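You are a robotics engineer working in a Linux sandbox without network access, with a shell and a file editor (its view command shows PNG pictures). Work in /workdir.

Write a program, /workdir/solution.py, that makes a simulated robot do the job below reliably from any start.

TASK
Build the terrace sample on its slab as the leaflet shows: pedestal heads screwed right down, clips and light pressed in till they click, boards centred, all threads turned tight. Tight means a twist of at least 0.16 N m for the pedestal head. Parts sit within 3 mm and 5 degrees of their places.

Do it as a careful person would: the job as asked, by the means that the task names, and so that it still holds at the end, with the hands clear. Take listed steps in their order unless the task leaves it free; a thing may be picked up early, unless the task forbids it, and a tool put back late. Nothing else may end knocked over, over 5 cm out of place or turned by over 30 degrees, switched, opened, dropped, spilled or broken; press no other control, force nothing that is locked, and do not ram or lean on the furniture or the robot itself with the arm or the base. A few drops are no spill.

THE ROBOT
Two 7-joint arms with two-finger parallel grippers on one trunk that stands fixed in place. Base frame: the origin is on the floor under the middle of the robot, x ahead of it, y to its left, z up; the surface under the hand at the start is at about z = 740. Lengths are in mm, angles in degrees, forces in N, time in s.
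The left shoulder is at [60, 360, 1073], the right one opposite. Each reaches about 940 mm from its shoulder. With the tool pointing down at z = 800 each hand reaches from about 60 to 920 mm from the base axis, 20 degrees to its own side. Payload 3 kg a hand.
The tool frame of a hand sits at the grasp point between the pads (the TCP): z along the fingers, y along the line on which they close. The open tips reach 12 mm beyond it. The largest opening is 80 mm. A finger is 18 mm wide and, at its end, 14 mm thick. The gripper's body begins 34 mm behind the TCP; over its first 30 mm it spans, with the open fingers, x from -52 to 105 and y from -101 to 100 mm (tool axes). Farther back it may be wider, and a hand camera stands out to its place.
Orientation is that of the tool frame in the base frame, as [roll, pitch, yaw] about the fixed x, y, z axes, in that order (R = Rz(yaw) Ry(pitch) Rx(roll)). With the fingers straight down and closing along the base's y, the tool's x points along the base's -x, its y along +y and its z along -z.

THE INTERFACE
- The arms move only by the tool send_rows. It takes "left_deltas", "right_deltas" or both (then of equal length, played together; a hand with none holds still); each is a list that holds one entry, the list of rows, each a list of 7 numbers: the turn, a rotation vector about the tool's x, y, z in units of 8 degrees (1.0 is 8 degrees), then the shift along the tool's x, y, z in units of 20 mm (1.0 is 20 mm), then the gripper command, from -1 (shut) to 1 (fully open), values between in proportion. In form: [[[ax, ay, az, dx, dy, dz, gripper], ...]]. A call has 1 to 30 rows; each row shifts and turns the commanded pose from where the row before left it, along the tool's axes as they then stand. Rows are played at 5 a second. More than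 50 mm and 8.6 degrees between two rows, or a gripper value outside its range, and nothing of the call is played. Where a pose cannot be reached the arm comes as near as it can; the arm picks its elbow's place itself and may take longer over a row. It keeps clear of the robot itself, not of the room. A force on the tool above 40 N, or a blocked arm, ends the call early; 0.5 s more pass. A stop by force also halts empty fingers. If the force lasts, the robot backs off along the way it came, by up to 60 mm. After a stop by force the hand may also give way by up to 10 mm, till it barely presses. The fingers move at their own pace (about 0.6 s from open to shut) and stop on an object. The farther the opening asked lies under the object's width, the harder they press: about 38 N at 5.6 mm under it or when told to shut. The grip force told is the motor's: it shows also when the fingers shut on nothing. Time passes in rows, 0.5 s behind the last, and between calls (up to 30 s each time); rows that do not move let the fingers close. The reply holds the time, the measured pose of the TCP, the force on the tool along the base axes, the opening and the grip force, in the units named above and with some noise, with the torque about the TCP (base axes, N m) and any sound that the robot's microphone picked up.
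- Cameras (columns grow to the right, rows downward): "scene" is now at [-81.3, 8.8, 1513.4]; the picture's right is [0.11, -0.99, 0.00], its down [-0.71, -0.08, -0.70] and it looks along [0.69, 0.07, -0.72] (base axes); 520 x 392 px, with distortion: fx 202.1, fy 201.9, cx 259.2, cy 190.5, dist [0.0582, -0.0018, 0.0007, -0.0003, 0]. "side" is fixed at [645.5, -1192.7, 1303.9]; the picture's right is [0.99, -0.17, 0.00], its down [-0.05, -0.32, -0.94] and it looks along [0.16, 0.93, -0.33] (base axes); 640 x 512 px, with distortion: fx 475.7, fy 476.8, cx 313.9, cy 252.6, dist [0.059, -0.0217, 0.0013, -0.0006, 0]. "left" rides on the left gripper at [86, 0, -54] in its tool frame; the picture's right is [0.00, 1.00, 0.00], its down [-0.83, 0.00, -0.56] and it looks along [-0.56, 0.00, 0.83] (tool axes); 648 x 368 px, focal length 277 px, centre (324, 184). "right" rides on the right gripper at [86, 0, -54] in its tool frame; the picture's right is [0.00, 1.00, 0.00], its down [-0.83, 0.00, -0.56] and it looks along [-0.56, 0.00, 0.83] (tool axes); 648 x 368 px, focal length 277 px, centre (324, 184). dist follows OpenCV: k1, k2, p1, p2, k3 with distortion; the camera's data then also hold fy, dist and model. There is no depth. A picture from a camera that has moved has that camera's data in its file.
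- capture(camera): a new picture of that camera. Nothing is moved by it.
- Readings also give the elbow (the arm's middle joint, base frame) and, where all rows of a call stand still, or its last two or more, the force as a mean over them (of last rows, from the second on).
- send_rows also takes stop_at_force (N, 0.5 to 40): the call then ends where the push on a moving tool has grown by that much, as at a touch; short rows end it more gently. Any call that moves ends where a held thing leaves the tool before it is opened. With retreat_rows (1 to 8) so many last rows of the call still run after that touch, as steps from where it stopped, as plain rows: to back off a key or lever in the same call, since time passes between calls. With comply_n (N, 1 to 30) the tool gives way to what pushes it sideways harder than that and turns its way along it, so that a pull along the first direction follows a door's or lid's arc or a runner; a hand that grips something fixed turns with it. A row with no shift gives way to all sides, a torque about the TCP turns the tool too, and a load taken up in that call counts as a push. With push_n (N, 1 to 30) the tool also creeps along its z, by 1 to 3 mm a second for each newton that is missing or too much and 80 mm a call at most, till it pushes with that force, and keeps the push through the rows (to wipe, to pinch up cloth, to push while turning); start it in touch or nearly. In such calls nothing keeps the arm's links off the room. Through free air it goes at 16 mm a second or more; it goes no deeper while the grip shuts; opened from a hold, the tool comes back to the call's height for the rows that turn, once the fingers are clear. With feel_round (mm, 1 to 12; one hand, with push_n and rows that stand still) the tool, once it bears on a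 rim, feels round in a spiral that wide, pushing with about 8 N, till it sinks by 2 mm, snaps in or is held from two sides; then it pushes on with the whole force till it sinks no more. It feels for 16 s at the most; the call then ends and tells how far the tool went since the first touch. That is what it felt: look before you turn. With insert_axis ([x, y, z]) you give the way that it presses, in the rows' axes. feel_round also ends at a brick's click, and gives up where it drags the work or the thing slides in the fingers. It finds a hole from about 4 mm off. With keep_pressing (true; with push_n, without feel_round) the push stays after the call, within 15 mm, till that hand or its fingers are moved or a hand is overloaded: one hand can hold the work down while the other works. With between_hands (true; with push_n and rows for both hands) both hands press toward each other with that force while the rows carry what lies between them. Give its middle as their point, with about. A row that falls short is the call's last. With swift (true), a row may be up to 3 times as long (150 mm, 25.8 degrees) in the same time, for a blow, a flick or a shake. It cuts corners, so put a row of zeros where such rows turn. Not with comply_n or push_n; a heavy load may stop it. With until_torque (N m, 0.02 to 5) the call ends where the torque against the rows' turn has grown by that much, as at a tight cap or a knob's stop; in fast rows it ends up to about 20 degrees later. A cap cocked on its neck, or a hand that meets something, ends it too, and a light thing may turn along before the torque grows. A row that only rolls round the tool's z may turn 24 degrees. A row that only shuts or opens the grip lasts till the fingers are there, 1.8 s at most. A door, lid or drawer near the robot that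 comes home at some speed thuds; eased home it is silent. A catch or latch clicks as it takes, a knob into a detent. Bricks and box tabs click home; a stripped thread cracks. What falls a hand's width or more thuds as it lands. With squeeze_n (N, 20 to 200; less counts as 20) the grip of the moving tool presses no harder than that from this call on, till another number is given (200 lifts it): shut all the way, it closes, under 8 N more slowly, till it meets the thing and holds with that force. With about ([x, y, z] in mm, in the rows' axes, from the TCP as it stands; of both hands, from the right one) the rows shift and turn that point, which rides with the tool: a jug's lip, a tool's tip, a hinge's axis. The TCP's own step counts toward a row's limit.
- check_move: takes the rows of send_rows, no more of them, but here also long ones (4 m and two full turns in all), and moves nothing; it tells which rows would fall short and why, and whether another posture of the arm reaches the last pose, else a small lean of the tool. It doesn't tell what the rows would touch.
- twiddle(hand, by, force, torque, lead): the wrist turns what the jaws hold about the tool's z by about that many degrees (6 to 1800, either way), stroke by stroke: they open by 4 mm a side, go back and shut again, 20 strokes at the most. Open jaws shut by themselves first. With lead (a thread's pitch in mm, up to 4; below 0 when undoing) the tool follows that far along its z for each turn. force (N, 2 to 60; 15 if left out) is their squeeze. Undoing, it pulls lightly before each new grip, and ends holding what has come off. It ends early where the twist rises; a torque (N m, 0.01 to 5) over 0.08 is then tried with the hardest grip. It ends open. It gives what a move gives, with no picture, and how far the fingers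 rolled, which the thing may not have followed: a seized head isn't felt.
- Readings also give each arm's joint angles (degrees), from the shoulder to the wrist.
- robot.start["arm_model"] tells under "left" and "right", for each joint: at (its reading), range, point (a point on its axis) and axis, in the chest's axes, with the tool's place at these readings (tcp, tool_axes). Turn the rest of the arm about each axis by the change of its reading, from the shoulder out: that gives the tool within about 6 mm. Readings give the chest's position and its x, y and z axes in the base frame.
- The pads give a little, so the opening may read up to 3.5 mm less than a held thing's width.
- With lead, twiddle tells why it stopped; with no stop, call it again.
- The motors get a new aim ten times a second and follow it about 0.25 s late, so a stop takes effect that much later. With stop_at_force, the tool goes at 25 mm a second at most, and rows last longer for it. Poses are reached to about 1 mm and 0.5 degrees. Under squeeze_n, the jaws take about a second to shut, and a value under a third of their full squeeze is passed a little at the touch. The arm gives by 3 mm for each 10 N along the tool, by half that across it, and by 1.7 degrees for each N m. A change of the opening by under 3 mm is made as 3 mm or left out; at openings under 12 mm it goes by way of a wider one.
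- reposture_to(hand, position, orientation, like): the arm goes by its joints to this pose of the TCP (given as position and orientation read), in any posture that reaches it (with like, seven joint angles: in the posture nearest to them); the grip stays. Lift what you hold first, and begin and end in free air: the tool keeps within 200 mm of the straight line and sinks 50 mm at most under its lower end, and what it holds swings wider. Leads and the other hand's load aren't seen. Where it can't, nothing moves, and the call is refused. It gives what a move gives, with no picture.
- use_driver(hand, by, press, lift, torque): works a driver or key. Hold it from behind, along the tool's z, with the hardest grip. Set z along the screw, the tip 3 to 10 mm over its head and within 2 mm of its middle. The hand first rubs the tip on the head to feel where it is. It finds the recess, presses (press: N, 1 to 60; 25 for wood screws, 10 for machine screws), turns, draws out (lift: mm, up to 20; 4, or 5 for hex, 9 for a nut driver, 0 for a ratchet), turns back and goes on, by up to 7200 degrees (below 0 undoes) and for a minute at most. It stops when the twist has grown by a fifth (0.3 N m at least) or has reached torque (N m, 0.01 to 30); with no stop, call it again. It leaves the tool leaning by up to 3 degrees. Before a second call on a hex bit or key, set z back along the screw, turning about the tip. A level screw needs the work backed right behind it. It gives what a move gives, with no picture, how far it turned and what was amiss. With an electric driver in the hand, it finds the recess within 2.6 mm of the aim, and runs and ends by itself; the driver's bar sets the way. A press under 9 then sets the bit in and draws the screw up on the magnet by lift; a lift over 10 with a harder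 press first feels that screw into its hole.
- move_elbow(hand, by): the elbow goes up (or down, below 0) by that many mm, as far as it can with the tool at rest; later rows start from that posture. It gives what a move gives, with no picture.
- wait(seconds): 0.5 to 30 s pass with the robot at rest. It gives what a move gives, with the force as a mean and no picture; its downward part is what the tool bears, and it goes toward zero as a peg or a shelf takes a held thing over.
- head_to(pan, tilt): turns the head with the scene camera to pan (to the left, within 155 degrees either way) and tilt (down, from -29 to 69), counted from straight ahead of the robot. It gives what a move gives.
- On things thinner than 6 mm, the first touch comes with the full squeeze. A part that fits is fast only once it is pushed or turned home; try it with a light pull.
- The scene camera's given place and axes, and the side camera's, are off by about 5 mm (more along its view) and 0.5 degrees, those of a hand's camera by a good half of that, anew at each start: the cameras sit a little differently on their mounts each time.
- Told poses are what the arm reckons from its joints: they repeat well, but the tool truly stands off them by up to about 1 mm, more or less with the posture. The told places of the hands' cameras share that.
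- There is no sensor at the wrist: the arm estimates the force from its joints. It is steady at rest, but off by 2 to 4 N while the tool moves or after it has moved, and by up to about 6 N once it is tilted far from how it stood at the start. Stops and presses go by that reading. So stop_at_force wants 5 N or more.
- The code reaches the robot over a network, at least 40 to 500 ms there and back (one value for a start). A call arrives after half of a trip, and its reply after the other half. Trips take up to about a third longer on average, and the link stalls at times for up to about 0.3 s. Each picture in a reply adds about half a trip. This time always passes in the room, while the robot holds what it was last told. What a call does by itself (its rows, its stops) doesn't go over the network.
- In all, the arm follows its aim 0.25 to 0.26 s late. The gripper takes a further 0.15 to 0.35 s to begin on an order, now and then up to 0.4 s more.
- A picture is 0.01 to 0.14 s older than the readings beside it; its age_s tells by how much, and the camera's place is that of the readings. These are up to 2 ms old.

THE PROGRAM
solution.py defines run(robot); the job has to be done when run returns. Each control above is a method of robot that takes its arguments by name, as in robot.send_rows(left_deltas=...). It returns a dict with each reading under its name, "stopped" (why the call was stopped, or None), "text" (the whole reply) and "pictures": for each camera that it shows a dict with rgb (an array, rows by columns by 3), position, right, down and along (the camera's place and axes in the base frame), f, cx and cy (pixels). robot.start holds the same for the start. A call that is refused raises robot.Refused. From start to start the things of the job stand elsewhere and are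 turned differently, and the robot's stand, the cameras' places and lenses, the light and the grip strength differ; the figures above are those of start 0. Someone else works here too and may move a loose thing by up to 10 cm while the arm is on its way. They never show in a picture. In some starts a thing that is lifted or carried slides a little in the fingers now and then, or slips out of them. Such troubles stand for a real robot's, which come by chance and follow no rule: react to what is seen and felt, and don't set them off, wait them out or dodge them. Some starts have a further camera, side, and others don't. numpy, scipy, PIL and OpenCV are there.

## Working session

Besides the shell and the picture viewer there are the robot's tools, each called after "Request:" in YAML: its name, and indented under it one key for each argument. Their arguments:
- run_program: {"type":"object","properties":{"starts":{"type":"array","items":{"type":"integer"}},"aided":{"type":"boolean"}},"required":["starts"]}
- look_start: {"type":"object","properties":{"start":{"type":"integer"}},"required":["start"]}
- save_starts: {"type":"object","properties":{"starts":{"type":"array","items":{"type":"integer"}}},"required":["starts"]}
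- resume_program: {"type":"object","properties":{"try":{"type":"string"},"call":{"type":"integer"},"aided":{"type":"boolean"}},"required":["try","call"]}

Start 0 reads:
clock: 0.0
left_position: [643.6, 197.5, 1023.7]
left_orientation: [-180.0, 0.0, 180.0]
left_force: [0.0, 0.0, 0.0]
left_wrist_torque: [0.0, 0.0, 0.0]
left_width: 80.0
left_grasp_force: 0.0
left_joint angles: [10.3, 12.5, 5.5, 109.5, -1.4, 58.1, 16.5]
left_elbow: [205.1, 326.1, 1364.0]
right_position: [534.8, -246.3, 1056.2]
right_orientation: [-180.0, 0.0, -180.0]
right_force: [0.0, 0.0, 0.0]
right_wrist_torque: [0.0, 0.0, 0.0]
right_width: 80.0
right_grasp_force: 0.2
right_joint angles: [7.7, -9.2, 5.6, 131.3, 1.1, 57.8, 12.7]
right_elbow: [89.0, -348.0, 1398.0]
chest position: [0.1, -0.1, 1072.9]
chest axes: [[1.0, 0.0, 0.0], [0.0, 1.0, 0.0], [0.0, 0.0, 1.0]]
head pan, tilt: [6.1, 45.8]
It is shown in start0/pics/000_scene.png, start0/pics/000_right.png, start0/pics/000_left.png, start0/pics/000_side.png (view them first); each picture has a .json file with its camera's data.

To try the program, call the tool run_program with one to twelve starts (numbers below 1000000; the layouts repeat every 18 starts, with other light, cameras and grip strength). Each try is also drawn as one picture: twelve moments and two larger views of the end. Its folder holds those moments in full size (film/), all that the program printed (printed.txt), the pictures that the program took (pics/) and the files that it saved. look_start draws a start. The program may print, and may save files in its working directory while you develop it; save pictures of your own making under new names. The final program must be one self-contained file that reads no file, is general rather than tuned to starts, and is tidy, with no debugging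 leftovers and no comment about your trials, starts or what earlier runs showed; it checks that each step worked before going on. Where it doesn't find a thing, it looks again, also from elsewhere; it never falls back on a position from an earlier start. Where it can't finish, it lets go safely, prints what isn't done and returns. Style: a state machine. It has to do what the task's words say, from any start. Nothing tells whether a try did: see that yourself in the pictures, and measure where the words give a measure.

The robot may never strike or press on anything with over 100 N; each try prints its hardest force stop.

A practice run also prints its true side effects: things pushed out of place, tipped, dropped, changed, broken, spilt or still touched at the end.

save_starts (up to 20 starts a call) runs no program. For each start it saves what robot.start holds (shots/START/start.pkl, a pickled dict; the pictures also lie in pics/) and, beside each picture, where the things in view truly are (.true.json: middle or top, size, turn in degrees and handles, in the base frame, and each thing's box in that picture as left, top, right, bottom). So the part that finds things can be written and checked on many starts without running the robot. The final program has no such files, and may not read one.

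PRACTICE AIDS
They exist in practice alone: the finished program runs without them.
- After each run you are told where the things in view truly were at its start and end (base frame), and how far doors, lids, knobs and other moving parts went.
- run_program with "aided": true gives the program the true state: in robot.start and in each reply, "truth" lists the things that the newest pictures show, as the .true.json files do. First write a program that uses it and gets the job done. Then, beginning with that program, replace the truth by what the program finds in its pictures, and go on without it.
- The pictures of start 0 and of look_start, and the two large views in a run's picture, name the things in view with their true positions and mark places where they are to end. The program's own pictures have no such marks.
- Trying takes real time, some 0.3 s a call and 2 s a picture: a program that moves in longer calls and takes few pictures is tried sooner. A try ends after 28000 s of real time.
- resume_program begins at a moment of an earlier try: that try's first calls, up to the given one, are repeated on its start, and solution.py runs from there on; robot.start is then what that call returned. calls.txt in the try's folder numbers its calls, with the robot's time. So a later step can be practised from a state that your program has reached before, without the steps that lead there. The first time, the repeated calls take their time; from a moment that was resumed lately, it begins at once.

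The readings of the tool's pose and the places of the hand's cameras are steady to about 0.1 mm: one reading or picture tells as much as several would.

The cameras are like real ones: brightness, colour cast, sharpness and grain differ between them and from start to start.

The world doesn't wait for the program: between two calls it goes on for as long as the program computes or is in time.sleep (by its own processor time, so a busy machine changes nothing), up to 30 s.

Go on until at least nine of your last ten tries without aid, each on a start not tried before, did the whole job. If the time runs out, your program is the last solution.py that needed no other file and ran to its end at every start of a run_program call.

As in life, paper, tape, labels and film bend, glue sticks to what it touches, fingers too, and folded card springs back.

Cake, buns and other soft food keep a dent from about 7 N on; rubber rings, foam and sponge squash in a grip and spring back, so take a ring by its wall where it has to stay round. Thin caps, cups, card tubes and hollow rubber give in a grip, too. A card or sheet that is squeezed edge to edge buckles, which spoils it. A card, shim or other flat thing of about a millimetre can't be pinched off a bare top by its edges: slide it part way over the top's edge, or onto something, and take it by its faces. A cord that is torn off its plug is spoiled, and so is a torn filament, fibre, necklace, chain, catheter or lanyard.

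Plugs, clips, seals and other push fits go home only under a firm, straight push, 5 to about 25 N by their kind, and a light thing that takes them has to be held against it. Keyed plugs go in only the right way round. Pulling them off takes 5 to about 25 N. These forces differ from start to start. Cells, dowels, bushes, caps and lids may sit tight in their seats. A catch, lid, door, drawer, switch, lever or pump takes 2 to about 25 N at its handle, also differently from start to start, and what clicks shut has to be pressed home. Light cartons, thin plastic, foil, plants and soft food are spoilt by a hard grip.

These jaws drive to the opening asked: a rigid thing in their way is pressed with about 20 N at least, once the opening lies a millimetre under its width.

```bash
cd /workdir && ls -laR . | head -50 && cat start0/pics/*.json
```

```text
.:
total 16
drwxr-xr-x  4 agent agent 4096 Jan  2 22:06 .
drwxr-xr-x 22 root  root  4096 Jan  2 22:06 ..
drwxr-xr-x  2 agent agent 4096 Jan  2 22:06 pics
drwxr-xr-x  3 agent agent 4096 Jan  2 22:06 start0

./pics:
total 8
drwxr-xr-x 2 agent agent 4096 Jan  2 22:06 .
drwxr-xr-x 4 agent agent 4096 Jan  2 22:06 ..

./start0:
total 12
drwxr-xr-x 3 agent agent 4096 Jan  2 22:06 .
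drwxr-xr-x 4 agent agent 4096 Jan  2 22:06 ..
drwxr-xr-x 2 agent agent 4096 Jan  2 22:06 pics

./start0/pics:
total 1552
drwxr-xr-x 2 agent agent   4096 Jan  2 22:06 .
drwxr-xr-x 3 agent agent   4096 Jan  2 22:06 ..
-rw-r--r-- 1 agent agent    193 Jan  1  1970 000_left.json
-rw-r--r-- 1 agent agent 410110 Jan  1  1970 000_left.png
-rw-r--r-- 1 agent agent    194 Jan  1  1970 000_right.json
-rw-r--r-- 1 agent agent 344924 Jan  1  1970 000_right.png
-rw-r--r-- 1 agent agent    273 Jan  1  1970 000_scene.json
-rw-r--r-- 1 agent agent 332417 Jan  1  1970 000_scene.png
-rw-r--r-- 1 agent agent    276 Jan  1  1970 000_side.json
-rw-r--r-- 1 agent agent 463603 Jan  1  1970 000_side.png
{"position": [557.8, 197.5, 1077.6], "right": [-0.0005, 1.0, 0.0022], "down": [0.8277, -0.0009, 0.5613], "along": [0.5613, 0.0021, -0.8277], "f": 277.1, "cx": 324.0, "cy": 184.0, "age_s": 0.11}{"position": [448.6, -247.1, 1110.7], "right": [-0.0002, 1.0, 0.0017], "down": [0.8272, -0.0008, 0.5619], "along": [0.5619, 0.0015, -0.8272], "f": 277.1, "cx": 324.0, "cy": 184.0, "age_s": 0.13}{"position": [-81.3, 8.8, 1513.4], "right": [0.1055, -0.9944, 0.0], "down": [-0.7129, -0.0756, -0.6971], "along": [0.6933, 0.0735, -0.7169], "f": 202.1, "cx": 259.2, "cy": 190.5, "fy": 201.9, "dist": [0.0582, -0.0018, 0.0007, -0.0003, 0], "model": "radial", "age_s": 0.125}{"position": [645.5, -1192.7, 1303.9], "right": [0.9863, -0.1651, 0.0], "down": [-0.0543, -0.3243, -0.9444], "along": [0.1559, 0.9314, -0.3288], "f": 475.7, "cx": 313.9, "cy": 252.6, "fy": 476.8, "dist": [0.059, -0.0217, 0.0013, -0.0006, 0], "model": "radial", "age_s": 0.108}
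```

View /workdir/start0/pics/000_scene.png

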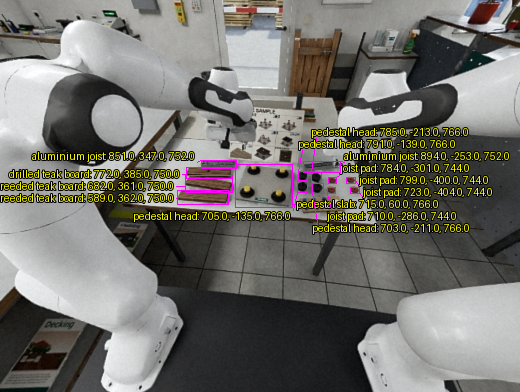

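View /workdir/start0/pics/000_right.png

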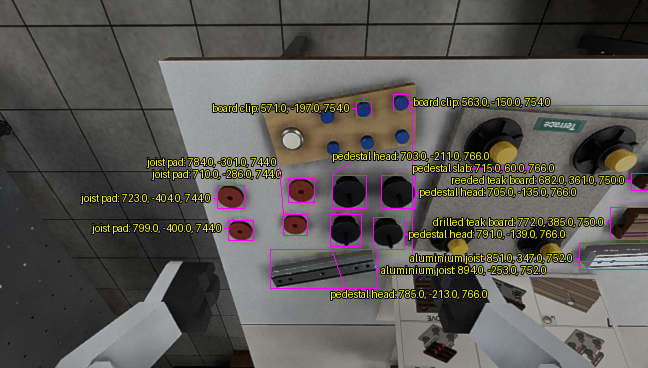

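View /workdir/start0/pics/000_left.png

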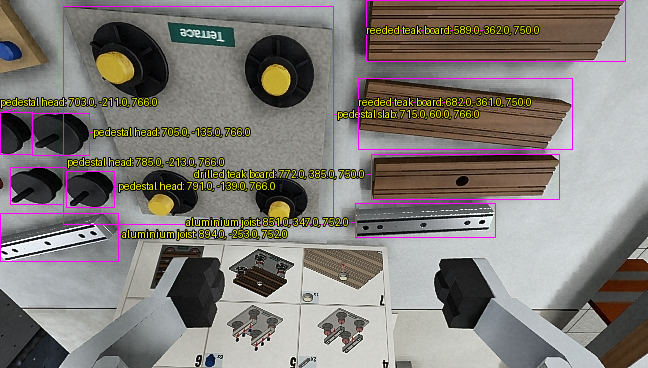

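View /workdir/start0/pics/000_side.png

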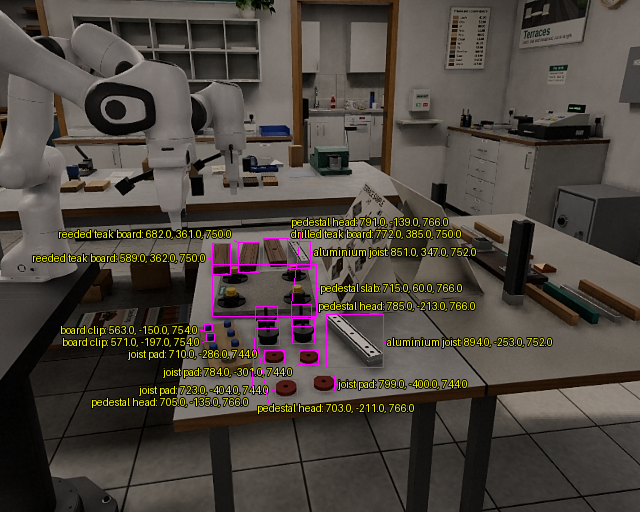

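Request:
save_starts:
  starts: [0,1,2,3,4,5,6,7,8,9,10,11,12,13,14,15,16,17]

```text
shots/0: start.pkl, pics/000_scene.true.json, pics/000_right.true.json, pics/000_left.true.json, pics/000_side.true.json
shots/1: start.pkl, pics/000_scene.true.json, pics/000_right.true.json, pics/000_left.true.json, pics/000_side.true.json
shots/2: start.pkl, pics/000_scene.true.json, pics/000_right.true.json, pics/000_left.true.json, pics/000_side.true.json
shots/3: start.pkl, pics/000_scene.true.json, pics/000_right.true.json, pics/000_left.true.json, pics/000_side.true.json
shots/4: start.pkl, pics/000_scene.true.json, pics/000_right.true.json, pics/000_left.true.json, pics/000_side.true.json
shots/5: start.pkl, pics/000_scene.true.json, pics/000_right.true.json, pics/000_left.true.json, pics/000_side.true.json
shots/6: start.pkl, pics/000_scene.true.json, pics/000_right.true.json, pics/000_left.true.json, pics/000_side.true.json
shots/7: start.pkl, pics/000_scene.true.json, pics/000_right.true.json, pics/000_left.true.json, pics/000_side.true.json
shots/8: start.pkl, pics/000_scene.true.json, pics/000_right.true.json, pics/000_left.true.json, pics/000_side.true.json
shots/9: start.pkl, pics/000_scene.true.json, pics/000_right.true.json, pics/000_left.true.json, pics/000_side.true.json
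shots/10: start.pkl, pics/000_scene.true.json, pics/000_right.true.json, pics/000_left.true.json, pics/000_side.true.json
shots/11: start.pkl, pics/000_scene.true.json, pics/000_right.true.json, pics/000_left.true.json, pics/000_side.true.json
shots/12: start.pkl, pics/000_scene.true.json, pics/000_right.true.json, pics/000_left.true.json, pics/000_side.true.json
shots/13: start.pkl, pics/000_scene.true.json, pics/000_right.true.json, pics/000_left.true.json, pics/000_side.true.json
shots/14: start.pkl, pics/000_scene.true.json, pics/000_right.true.json, pics/000_left.true.json, pics/000_side.true.json
shots/15: start.pkl, pics/000_scene.true.json, pics/000_right.true.json, pics/000_left.true.json, pics/000_side.true.json
shots/16: start.pkl, pics/000_scene.true.json, pics/000_right.true.json, pics/000_left.true.json, pics/000_side.true.json
shots/17: start.pkl, pics/000_scene.true.json, pics/000_right.true.json, pics/000_left.true.json, pics/000_side.true.json
```

```bash
cd /workdir && nproc && free -g && python3 -c "import numpy, scipy, cv2, PIL, sys; print(sys.version, numpy.__version__, scipy.__version__, cv2.__version__, PIL.__version__)"; pip list 2>/dev/null | head -80
```

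```text
2
               total        used        free      shared  buff/cache   available
Mem:               3           0           3           0           0           3
Swap:              0           0           0
3.13.15 (main, Aug  5 2026, 12:25:43) [GCC 15.3.0] 2.3.5 1.16.1 4.12.0 12.3.0
```

```bash
cd /workdir && ls shots/0 shots/0/pics && cat shots/0/pics/000_right.true.json && echo && cat shots/0/pics/000_left.true.json && python3 -c "
import pickle
s=pickle.load(open('shots/0/start.pkl','rb'))
for k,v in s.items():
    if k=='pictures':
        for c,p in v.items(): print(c,{a:(b if a!='rgb' else b.shape) for a,b in p.items()})
    else: print(k,repr(v))
"
```

```text
shots/0:
pics
start.pkl

shots/0/pics:
000_left.json
000_left.png
000_left.true.json
000_right.json
000_right.png
000_right.true.json
000_scene.json
000_scene.png
000_scene.true.json
000_side.json
000_side.png
000_side.true.json
{"time_s": 0.0, "things": [{"name": "pedestal slab", "centre": [715.0, 60.0, 766.0], "size": [270.0, 270.0, 53.0], "yaw": -94.0, "tilt": 0, "foot_top_z": [740.0, 793.0], "box": [412, 105, 648, 261]}, {"name": "joist pad", "centre": [710.0, -286.0, 744.0], "size": [42.0, 40.0, 8.0], "yaw": -82.0, "tilt": 0, "foot_top_z": [740.0, 748.0], "box": [288, 178, 314, 202]}, {"name": "joist pad", "centre": [723.0, -404.0, 744.0], "size": [42.0, 40.0, 8.0], "yaw": -89.0, "tilt": 0, "foot_top_z": [740.0, 748.0], "box": [217, 185, 244, 208]}, {"name": "joist pad", "centre": [784.0, -301.0, 744.0], "size": [42.0, 40.0, 8.0], "yaw": -86.0, "tilt": 0, "foot_top_z": [740.0, 748.0], "box": [283, 214, 307, 235]}, {"name": "joist pad", "centre": [799.0, -400.0, 744.0], "size": [42.0, 40.0, 8.0], "yaw": -116.0, "tilt": 0, "foot_top_z": [740.0, 748.0], "box": [228, 220, 253, 240]}, {"name": "aluminium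 joist", "centre": [851.0, 347.0, 752.0], "size": [36.0, 204.0, 24.0], "yaw": 4.0, "tilt": 0, "foot_top_z": [740.0, 764.0], "box": [579, 243, 648, 269]}, {"name": "aluminium joist", "centre": [894.0, -253.0, 752.0], "size": [36.0, 204.0, 24.0], "yaw": 15.0, "tilt": 0, "foot_top_z": [740.0, 764.0], "box": [270, 249, 377, 288]}, {"name": "reeded teak board", "centre": [589.0, 362.0, 750.0], "size": [240.0, 58.0, 21.0], "yaw": -90.0, "tilt": 0, "foot_top_z": [740.0, 761.0]}, {"name": "drilled teak board", "centre": [772.0, 385.0, 750.0], "size": [240.0, 58.0, 21.0], "yaw": -88.0, "tilt": 0, "foot_top_z": [740.0, 761.0], "box": [610, 207, 648, 239]}, {"name": "reeded teak board", "centre": [682.0, 361.0, 750.0], "size": [240.0, 58.0, 21.0], "yaw": -96.0, "tilt": 0, "foot_top_z": [740.0, 761.0], "box": [631, 173, 648, 190]}, {"name": "pedestal head", "centre": [705.0, -135.0, 766.0], "size": [52.0, 52.0, 53.0], "yaw": -83.0, "tilt": 0, "foot_top_z": [740.0, 793.0], "box": [381, 175, 415, 208]}, {"name": "pedestal head", "centre": [703.0, -211.0, 766.0], "size": [52.0, 52.0, 53.0], "yaw": -85.0, "tilt": 0, "foot_top_z": [740.0, 793.0], "box": [332, 175, 366, 208]}, {"name": "pedestal head", "centre": [791.0, -139.0, 766.0], "size": [52.0, 52.0, 53.0], "yaw": -85.0, "tilt": 0, "foot_top_z": [740.0, 793.0], "box": [373, 217, 404, 249]}, {"name": "pedestal head", "centre": [785.0, -213.0, 766.0], "size": [52.0, 52.0, 53.0], "yaw": -90.0, "tilt": 0, "foot_top_z": [740.0, 793.0], "box": [330, 214, 361, 246]}, {"name": "board clip", "centre": [563.0, -150.0, 754.0], "size": [18.0, 18.0, 20.0], "yaw": -80.0, "tilt": 0, "foot_top_z": [744.0, 764.0], "box": [393, 94, 409, 111]}, {"name": "board clip", "centre": [571.0, -197.0, 754.0], "size": [18.0, 18.0, 20.0], "yaw": -80.0, "tilt": 0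, "foot_top_z": [744.0, 764.0], "box": [356, 101, 371, 117]}]}
{"time_s": 0.0, "things": [{"name": "pedestal slab", "centre": [715.0, 60.0, 766.0], "size": [270.0, 270.0, 53.0], "yaw": -94.0, "tilt": 0, "foot_top_z": [740.0, 793.0], "box": [63, 6, 333, 224]}, {"name": "joist pad", "centre": [710.0, -286.0, 744.0], "size": [42.0, 40.0, 8.0], "yaw": -82.0, "tilt": 0, "foot_top_z": [740.0, 748.0]}, {"name": "joist pad", "centre": [723.0, -404.0, 744.0], "size": [42.0, 40.0, 8.0], "yaw": -89.0, "tilt": 0, "foot_top_z": [740.0, 748.0]}, {"name": "joist pad", "centre": [784.0, -301.0, 744.0], "size": [42.0, 40.0, 8.0], "yaw": -86.0, "tilt": 0, "foot_top_z": [740.0, 748.0]}, {"name": "joist pad", "centre": [799.0, -400.0, 744.0], "size": [42.0, 40.0, 8.0], "yaw": -116.0, "tilt": 0, "foot_top_z": [740.0, 748.0]}, {"name": "aluminium joist", "centre": [851.0, 347.0, 752.0], "size": [36.0, 204.0, 24.0], "yaw": 4.0, "tilt": 0, "foot_top_z": [740.0, 764.0], "box": [355, 203, 495, 237]}, {"name": "aluminium joist", "centre": [894.0, -253.0, 752.0], "size": [36.0, 204.0, 24.0], "yaw": 15.0, "tilt": 0, "foot_top_z": [740.0, 764.0], "box": [0, 213, 118, 261]}, {"name": "reeded teak board", "centre": [589.0, 362.0, 750.0], "size": [240.0, 58.0, 21.0], "yaw": -90.0, "tilt": 0, "foot_top_z": [740.0, 761.0], "box": [366, 0, 625, 61]}, {"name": "drilled teak board", "centre": [772.0, 385.0, 750.0], "size": [240.0, 58.0, 21.0], "yaw": -88.0, "tilt": 0, "foot_top_z": [740.0, 761.0], "box": [371, 154, 559, 199]}, {"name": "reeded teak board", "centre": [682.0, 361.0, 750.0], "size": [240.0, 58.0, 21.0], "yaw": -96.0, "tilt": 0, "foot_top_z": [740.0, 761.0], "box": [358, 78, 572, 149]}, {"name": "pedestal head", "centre": [705.0, -135.0, 766.0], "size": [52.0, 52.0, 53.0], "yaw": -83.0, "tilt":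 0, "foot_top_z": [740.0, 793.0], "box": [32, 113, 89, 155]}, {"name": "pedestal head", "centre": [703.0, -211.0, 766.0], "size": [52.0, 52.0, 53.0], "yaw": -85.0, "tilt": 0, "foot_top_z": [740.0, 793.0], "box": [0, 112, 32, 154]}, {"name": "pedestal head", "centre": [791.0, -139.0, 766.0], "size": [52.0, 52.0, 53.0], "yaw": -85.0, "tilt": 0, "foot_top_z": [740.0, 793.0], "box": [66, 171, 114, 207]}, {"name": "pedestal head", "centre": [785.0, -213.0, 766.0], "size": [52.0, 52.0, 53.0], "yaw": -90.0, "tilt": 0, "foot_top_z": [740.0, 793.0], "box": [10, 167, 63, 204]}, {"name": "board clip", "centre": [563.0, -150.0, 754.0], "size": [18.0, 18.0, 20.0], "yaw": -80.0, "tilt": 0, "foot_top_z": [744.0, 764.0]}, {"name": "board clip", "centre": [571.0, -197.0, 754.0], "size": [18.0, 18.0, 20.0], "yaw": -80.0, "tilt": 0, "foot_top_z": [744.0, 764.0]}]}stopped None
text 'clock: 0.0\nleft_position: [643.6, 197.5, 1023.7]\nleft_orientation: [-180.0, 0.0, 180.0]\nleft_force: [0.0, 0.0, 0.0]\nleft_wrist_torque: [0.0, 0.0, 0.0]\nleft_width: 80.0\nleft_grasp_force: 0.0\nleft_joint angles: [10.3, 12.5, 5.5, 109.5, -1.4, 58.1, 16.5]\nleft_elbow: [205.1, 326.1, 1364.0]\nright_position: [534.8, -246.3, 1056.2]\nright_orientation: [-180.0, 0.0, -180.0]\nright_force: [0.0, 0.0, 0.0]\nright_wrist_torque: [0.0, 0.0, 0.0]\nright_width: 80.0\nright_grasp_force: 0.2\nright_joint angles: [7.7, -9.2, 5.6, 131.3, 1.1, 57.8, 12.7]\nright_elbow: [89.0, -348.0, 1398.0]\nchest position: [0.1, -0.1, 1072.9]\nchest axes: [[1.0, 0.0, 0.0], [0.0, 1.0, 0.0], [0.0, 0.0, 1.0]]\nhead pan, tilt: [6.1, 45.8]'
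clock 0.0
left_position [643.6, 197.5, 1023.7]
left_orientation [-180.0, 0.0, 180.0]
left_force [0.0, 0.0, 0.0]
left_wrist_torque [0.0, 0.0, 0.0]
left_width 80.0
left_grasp_force 0.0
left_joint angles [10.3, 12.5, 5.5, 109.5, -1.4, 58.1, 16.5]
left_elbow [205.1, 326.1, 1364.0]
right_position [534.8, -246.3, 1056.2]
right_orientation [-180.0, 0.0, -180.0]
right_force [0.0, 0.0, 0.0]
right_wrist_torque [0.0, 0.0, 0.0]
right_width 80.0
right_grasp_force 0.2
right_joint angles [7.7, -9.2, 5.6, 131.3, 1.1, 57.8, 12.7]
right_elbow [89.0, -348.0, 1398.0]
chest position [0.1, -0.1, 1072.9]
chest axes [[1.0, 0.0, 0.0], [0.0, 1.0, 0.0], [0.0, 0.0, 1.0]]
head pan, tilt [6.1, 45.8]
scene {'position': array([ -81.3,    8.8, 1513.4]), 'right': array([ 0.1055, -0.9944,  0.    ]), 'down': array([-0.7129, -0.0756, -0.6971]), 'along': array([ 0.6933,  0.0735, -0.7169]), 'f': 202.1, 'cx': 259.2, 'cy': 190.5, 'fy': 201.9, 'dist': array([ 0.0582, -0.0018,  0.0007, -0.0003,  0.    ]), 'model': 'radial', 'age_s': 0.125, 'rgb': (392, 520, 3)}
right {'position': array([ 448.6, -247.1, 1110.7]), 'right': array([-2.0e-04,  1.0e+00,  1.7e-03]), 'down': array([ 8.272e-01, -8.000e-04,  5.619e-01]), 'along': array([ 0.5619,  0.0015, -0.8272]), 'f': 277.1, 'cx': 324.0, 'cy': 184.0, 'age_s': 0.13, 'rgb': (368, 648, 3)}
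left {'position': array([ 557.8,  197.5, 1077.6]), 'right': array([-5.0e-04,  1.0e+00,  2.2e-03]), 'down': array([ 0.8277, -0.0009,  0.5613]), 'along': array([ 0.5613,  0.0021, -0.8277]), 'f': 277.1, 'cx': 324.0, 'cy': 184.0, 'age_s': 0.11, 'rgb': (368, 648, 3)}
side {'position': array([  645.5, -1192.7,  1303.9]), 'right': array([ 0.9863, -0.1651,  0.    ]), 'down': array([-0.0543, -0.3243, -0.9444]), 'along': array([ 0.1559,  0.9314, -0.3288]), 'f': 475.7, 'cx': 313.9, 'cy': 252.6, 'fy': 476.8, 'dist': array([ 0.059 , -0.0217,  0.0013, -0.0006,  0.    ]), 'model': 'radial', 'age_s': 0.108, 'rgb': (512, 640, 3)}
arm_model {'left': {'at': [10.34, 12.49, 5.54, 109.48, -1.41, 58.14, 16.52], 'range': [[-164.0, 164.0], [-99.0, 99.0], [-164.0, 164.0], [6.0, 174.0], [-164.0, 164.0], [-33.0, 179.0], [-209.0, 119.0]], 'point': [[60.0, 360.0, 0.0], [60.0, 360.0, 0.0], [127.2, 347.7, 308.5], [204.7, 325.5, 290.8], [559.6, 222.5, 157.9], [559.6, 222.5, 157.9], [643.9, 197.5, 50.8]], 'axis': [[0.0, 0.0, -1.0], [0.1795, 0.9838, 0.0], [-0.2127, 0.0388, -0.9763], [0.2715, 0.9622, -0.0209], [-0.814, 0.2411, 0.5284], [0.2841, 0.9588, 0.0001], [0.0007, -0.0003, 1.0]], 'slides': [False, False, False, False, False, False, False], 'tcp': [643.8, 197.5, -49.2], 'tool_axes': [[-1.0, -0.0002, 0.0007], [-0.0002, 1.0, 0.0003], [-0.0007, 0.0003, -1.0]]}, 'right': {'at': [7.66, -9.16, 5.64, 131.33, 1.06, 57.81, 12.66], 'range': [[-164.0, 164.0], [-99.0, 99.0], [-164.0, 164.0], [6.0, 174.0], [-164.0, 164.0], [-33.0, 179.0], [-209.0, 119.0]], 'point': [[60.0, -360.0, 0.0], [60.0, -360.0, 0.0], [10.1, -366.7, 312.0], [89.4, -347.9, 325.0], [448.9, -265.5, 190.1], [448.9, -265.5, 190.1], [534.8, -246.2, 83.1]], 'axis': [[0.0, 0.0, 1.0], [-0.1334, 0.9911, 0.0], [-0.1578, -0.0212, 0.9872], [-0.2289, 0.9733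, -0.0157], [0.8255, 0.1856, -0.5331], [-0.2193, 0.9757, 0.0001], [-0.0003, 0.0, -1.0]], 'slides': [False, False, False, False, False, False, False], 'tcp': [534.7, -246.2, -16.9], 'tool_axes': [[-1.0, 0.0, 0.0003], [0.0, 1.0, 0.0], [-0.0003, 0.0, -1.0]]}}
```

```bash
cd /workdir && mkdir -p tmp && python3 -c "
import cv2, numpy as np
for cam in ['scene','left','right']:
    ims=[cv2.imread(f'shots/{i}/pics/000_{cam}.png') for i in range(9)]
    rows=[np.hstack(ims[r*3:r*3+3]) for r in range(3)]
    cv2.imwrite(f'tmp/m_{cam}.png',np.vstack(rows))
"
python3 - <<'E'
import json,glob
for i in range(18):
    seen={}
    for f in glob.glob(f'/workdir/shots/{i}/pics/*.true.json'):
        for t in json.load(open(f))['things']:
            seen[(t['name'],tuple(t['centre']))]=t
    print('---',i)
    for k in sorted(seen):
        t=seen[k]; print('  ',t['name'],t['centre'],t['size'],t['yaw'],t['foot_top_z'], {a:b for a,b in t.items() if a not in('name','centre','size','yaw','foot_top_z','box','tilt')} or '') if i<3 else None
    if i>=3: print('; '.join(f"{k[0].split()[-1]} {int(k[1][0])},{int(k[1][1])},{int(seen[k]['yaw'])}" for k in sorted(seen)), [seen[k]['foot_top_z'] for k in seen if 'slab' in k[0]])
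E
```

```text
--- 0
   aluminium joist [851.0, 347.0, 752.0] [36.0, 204.0, 24.0] 4.0 [740.0, 764.0] 
   aluminium joist [894.0, -253.0, 752.0] [36.0, 204.0, 24.0] 15.0 [740.0, 764.0] 
   board clip [563.0, -150.0, 754.0] [18.0, 18.0, 20.0] -80.0 [744.0, 764.0] 
   board clip [571.0, -197.0, 754.0] [18.0, 18.0, 20.0] -80.0 [744.0, 764.0] 
   drilled teak board [772.0, 385.0, 750.0] [240.0, 58.0, 21.0] -88.0 [740.0, 761.0] 
   joist pad [710.0, -286.0, 744.0] [42.0, 40.0, 8.0] -82.0 [740.0, 748.0] 
   joist pad [723.0, -404.0, 744.0] [42.0, 40.0, 8.0] -89.0 [740.0, 748.0] 
   joist pad [784.0, -301.0, 744.0] [42.0, 40.0, 8.0] -86.0 [740.0, 748.0] 
   joist pad [799.0, -400.0, 744.0] [42.0, 40.0, 8.0] -116.0 [740.0, 748.0] 
   pedestal head [703.0, -211.0, 766.0] [52.0, 52.0, 53.0] -85.0 [740.0, 793.0] 
   pedestal head [705.0, -135.0, 766.0] [52.0, 52.0, 53.0] -83.0 [740.0, 793.0] 
   pedestal head [785.0, -213.0, 766.0] [52.0, 52.0, 53.0] -90.0 [740.0, 793.0] 
   pedestal head [791.0, -139.0, 766.0] [52.0, 52.0, 53.0] -85.0 [740.0, 793.0] 
   pedestal slab [715.0, 60.0, 766.0] [270.0, 270.0, 53.0] -94.0 [740.0, 793.0] 
   reeded teak board [589.0, 362.0, 750.0] [240.0, 58.0, 21.0] -90.0 [740.0, 761.0] 
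   reeded teak board [682.0, 361.0, 750.0] [240.0, 58.0, 21.0] -96.0 [740.0, 761.0] 
--- 1
   aluminium joist [852.0, 325.0, 752.0] [36.0, 204.0, 24.0] -3.0 [740.0, 764.0] 
   aluminium joist [895.0, -266.0, 752.0] [36.0, 204.0, 24.0] -13.0 [740.0, 764.0] 
   board clip [579.0, -224.0, 754.0] [18.0, 18.0, 20.0] -102.0 [744.0, 764.0] 
   board clip [589.0, -177.0, 754.0] [18.0, 18.0, 20.0] -102.0 [744.0, 764.0] 
   drilled teak board [779.0, 372.0, 750.0] [240.0, 58.0, 21.0] -92.0 [740.0, 761.0] 
   joist pad [705.0, -290.0, 744.0] [42.0, 40.0, 8.0] -90.0 [740.0, 748.0] 
   joist pad [709.0, -371.0, 744.0] [42.0, 40.0, 8.0] -94.0 [740.0, 748.0] 
   joist pad [767.0, -300.0, 744.0] [42.0, 40.0, 8.0] -90.0 [740.0, 748.0] 
   joist pad [799.0, -408.0, 744.0] [42.0, 40.0, 8.0] -88.0 [740.0, 748.0] 
   pedestal head [710.0, -219.0, 766.0] [52.0, 52.0, 53.0] -88.0 [740.0, 793.0] 
   pedestal head [714.0, -133.0, 766.0] [52.0, 52.0, 53.0] -92.0 [740.0, 793.0] 
   pedestal head [785.0, -213.0, 766.0] [52.0, 52.0, 53.0] -90.0 [740.0, 793.0] 
   pedestal head [790.0, -140.0, 766.0] [52.0, 52.0, 53.0] -95.0 [740.0, 793.0] 
   pedestal slab [718.0, 64.0, 766.0] [270.0, 270.0, 53.0] -92.0 [740.0, 793.0] 
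   reeded teak board [601.0, 379.0, 750.0] [240.0, 58.0, 21.0] -88.0 [740.0, 761.0] 
   reeded teak board [686.0, 390.0, 750.0] [240.0, 58.0, 21.0] -90.0 [740.0, 761.0] 
--- 2
   aluminium joist [855.0, -225.0, 752.0] [36.0, 204.0, 24.0] -2.0 [740.0, 764.0] 
   aluminium joist [855.0, 420.0, 752.0] [36.0, 204.0, 24.0] 11.0 [740.0, 764.0] 
   board clip [583.0, -144.0, 754.0] [18.0, 18.0, 20.0] -87.0 [744.0, 764.0] 
   board clip [586.0, -192.0, 754.0] [18.0, 18.0, 20.0] -87.0 [744.0, 764.0] 
   drilled teak board [769.0, 377.0, 750.0] [240.0, 58.0, 21.0] -90.0 [740.0, 761.0] 
   joist pad [661.0, -375.0, 744.0] [42.0, 40.0, 8.0] -97.0 [740.0, 748.0] 
   joist pad [706.0, -294.0, 744.0] [42.0, 40.0, 8.0] -79.0 [740.0, 748.0] 
   joist pad [777.0, -294.0, 744.0] [42.0, 40.0, 8.0] -115.0 [740.0, 748.0] 
   joist pad [812.0, -383.0, 744.0] [42.0, 40.0, 8.0] -81.0 [740.0, 748.0] 
   pedestal head [708.0, -194.0, 766.0] [52.0, 52.0, 53.0] -94.0 [740.0, 793.0] 
   pedestal head [712.0, -117.0, 766.0] [52.0, 52.0, 53.0] -92.0 [740.0, 793.0] 
   pedestal head [783.0, -208.0, 766.0] [52.0, 52.0, 53.0] -93.0 [740.0, 793.0] 
   pedestal head [785.0, -130.0, 766.0] [52.0, 52.0, 53.0] -90.0 [740.0, 793.0] 
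   pedestal slab [736.0, 66.0, 766.0] [270.0, 270.0, 53.0] -87.0 [740.0, 793.0] 
   reeded teak board [594.0, 373.0, 750.0] [240.0, 58.0, 21.0] -92.0 [740.0, 761.0] 
   reeded teak board [680.0, 396.0, 750.0] [240.0, 58.0, 21.0] -92.0 [740.0, 761.0] 
--- 3
joist 868,398,2; joist 893,-237,11; clip 571,-216,-95; clip 576,-168,-95; board 765,377,-84; pad 706,-366,-97; pad 715,-288,-83; pad 790,-297,-87; pad 795,-371,-82; head 706,-200,-79; head 711,-122,-81; head 783,-215,-105; head 808,-119,-93; slab 708,61,-91; board 577,337,-92; board 667,411,-90 [[740.0, 793.0]]
--- 4
joist 857,349,-8; joist 931,-218,16; clip 571,-155,-87; clip 574,-203,-87; board 770,370,-90; pad 590,-385,-94; pad 668,-393,-84; pad 721,-293,-93; pad 780,-290,-90; head 702,-142,-85; head 704,-221,-98; head 787,-137,-86; head 789,-223,-94; slab 740,82,-87; board 584,406,-92; board 686,388,-89 [[740.0, 793.0]]
--- 5
joist 855,-242,1; joist 941,368,-36; clip 576,-122,-88; clip 577,-170,-88; board 784,333,-84; pad 593,-388,-77; pad 685,-358,-105; pad 689,-286,-85; pad 754,-299,-84; head 694,-217,-85; head 710,-123,-92; head 781,-219,-94; head 788,-133,-88; slab 738,57,-89; board 566,365,-90; board 643,390,-88 [[740.0, 793.0]]
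--- 6
joist 851,410,-1; joist 891,-260,-18; clip 564,-183,-95; clip 568,-135,-95; board 761,358,-93; pad 590,-365,-87; pad 711,-299,-80; pad 798,-388,-120; pad 802,-291,-95; head 689,-224,-86; head 696,-130,-101; head 793,-215,-94; head 795,-122,-86; slab 754,62,-92; board 572,361,-91; board 663,391,-96 [[740.0, 793.0]]
--- 7
joist 861,417,-13; joist 864,-240,0; clip 586,-199,-93; clip 589,-151,-93; board 756,368,-89; pad 696,-297,-94; pad 715,-360,-83; pad 778,-292,-88; pad 840,-386,-87; head 701,-142,-97; head 714,-225,-85; head 780,-121,-83; head 795,-220,-95; slab 739,75,-96; board 572,380,-88; board 671,393,-89 [[740.0, 793.0]]
--- 8
joist 860,387,4; joist 891,-251,-25; clip 564,-124,-85; clip 568,-171,-85; board 761,362,-88; pad 677,-352,-105; pad 708,-270,-76; pad 770,-277,-87; pad 826,-401,-58; head 712,-195,-93; head 713,-126,-91; head 785,-203,-86; head 789,-124,-89; slab 726,75,-94; board 583,381,-83; board 680,365,-90 [[740.0, 793.0]]
--- 9
joist 842,392,2; joist 876,-261,10; clip 566,-148,-86; clip 569,-196,-86; board 766,364,-90; pad 642,-376,-79; pad 698,-282,-91; pad 725,-383,-104; pad 768,-291,-100; head 693,-217,-95; head 715,-144,-90; head 769,-219,-85; head 794,-133,-87; slab 716,63,-98; board 568,372,-92; board 660,359,-95 [[740.0, 793.0]]
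--- 10
joist 863,-245,-3; joist 903,398,-22; clip 586,-175,-93; clip 588,-127,-93; board 764,342,-88; pad 672,-397,-99; pad 714,-294,-119; pad 757,-364,-92; pad 792,-296,-94; head 700,-125,-84; head 702,-206,-101; head 776,-221,-88; head 795,-144,-89; slab 741,61,-90; board 584,403,-88; board 671,341,-93 [[740.0, 793.0]]
--- 11
joist 852,416,-9; joist 855,-253,4; clip 569,-182,-96; clip 574,-135,-96; board 763,349,-90; pad 643,-363,-100; pad 696,-276,-91; pad 715,-336,-93; pad 782,-392,-102; head 690,-134,-99; head 709,-211,-87; head 780,-143,-84; head 785,-213,-90; slab 744,54,-93; board 570,384,-90; board 661,358,-96 [[740.0, 793.0]]
--- 12
joist 837,334,1; joist 898,-222,10; clip 590,-191,-94; clip 594,-143,-94; board 759,401,-87; pad 673,-395,-59; pad 710,-301,-92; pad 796,-289,-81; pad 814,-389,-103; head 710,-113,-86; head 711,-185,-92; head 783,-132,-84; head 819,-222,-90; slab 708,80,-90; board 586,417,-95; board 675,380,-90 [[740.0, 793.0]]
--- 13
joist 877,-267,16; joist 878,374,0; clip 579,-190,-91; clip 580,-142,-91; board 804,363,-95; pad 656,-385,-123; pad 712,-292,-94; pad 775,-284,-89; pad 777,-356,-112; head 693,-219,-92; head 717,-144,-91; head 785,-213,-90; head 788,-140,-89; slab 734,69,-84; board 595,398,-85; board 709,402,-94 [[740.0, 793.0]]
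--- 14
joist 837,334,-1; joist 887,-251,-11; clip 554,-138,-80; clip 562,-186,-80; board 765,371,-92; pad 645,-391,-86; pad 696,-280,-87; pad 784,-299,-87; pad 815,-406,-98; head 693,-213,-94; head 706,-138,-76; head 776,-220,-81; head 790,-131,-99; slab 742,54,-92; board 578,396,-90; board 653,341,-90 [[740.0, 793.0]]
--- 15
joist 865,399,8; joist 884,-267,12; clip 564,-120,-89; clip 565,-168,-89; board 772,367,-95; pad 680,-396,-116; pad 697,-296,-113; pad 782,-349,-54; pad 796,-280,-91; head 705,-223,-98; head 710,-131,-79; head 786,-125,-90; head 791,-214,-93; slab 748,60,-87; board 583,390,-87; board 676,385,-85 [[740.0, 793.0]]
--- 16
joist 850,-255,-1; joist 864,411,5; clip 578,-198,-99; clip 585,-150,-99; board 757,334,-92; pad 695,-389,-111; pad 703,-295,-92; pad 762,-288,-77; pad 781,-399,-77; head 702,-213,-90; head 702,-130,-90; head 772,-136,-88; head 782,-215,-91; slab 739,55,-88; board 589,402,-98; board 680,365,-90 [[740.0, 793.0]]
--- 17
joist 859,-211,-5; joist 861,377,3; clip 575,-238,-91; clip 576,-190,-91; board 769,378,-88; pad 706,-363,-105; pad 714,-293,-90; pad 790,-288,-87; pad 869,-357,-69; head 638,-120,-95; head 701,-218,-77; head 781,-130,-104; head 785,-213,-90; slab 746,76,-94; board 591,408,-93; board 680,365,-90 [[740.0, 793.0]]
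```

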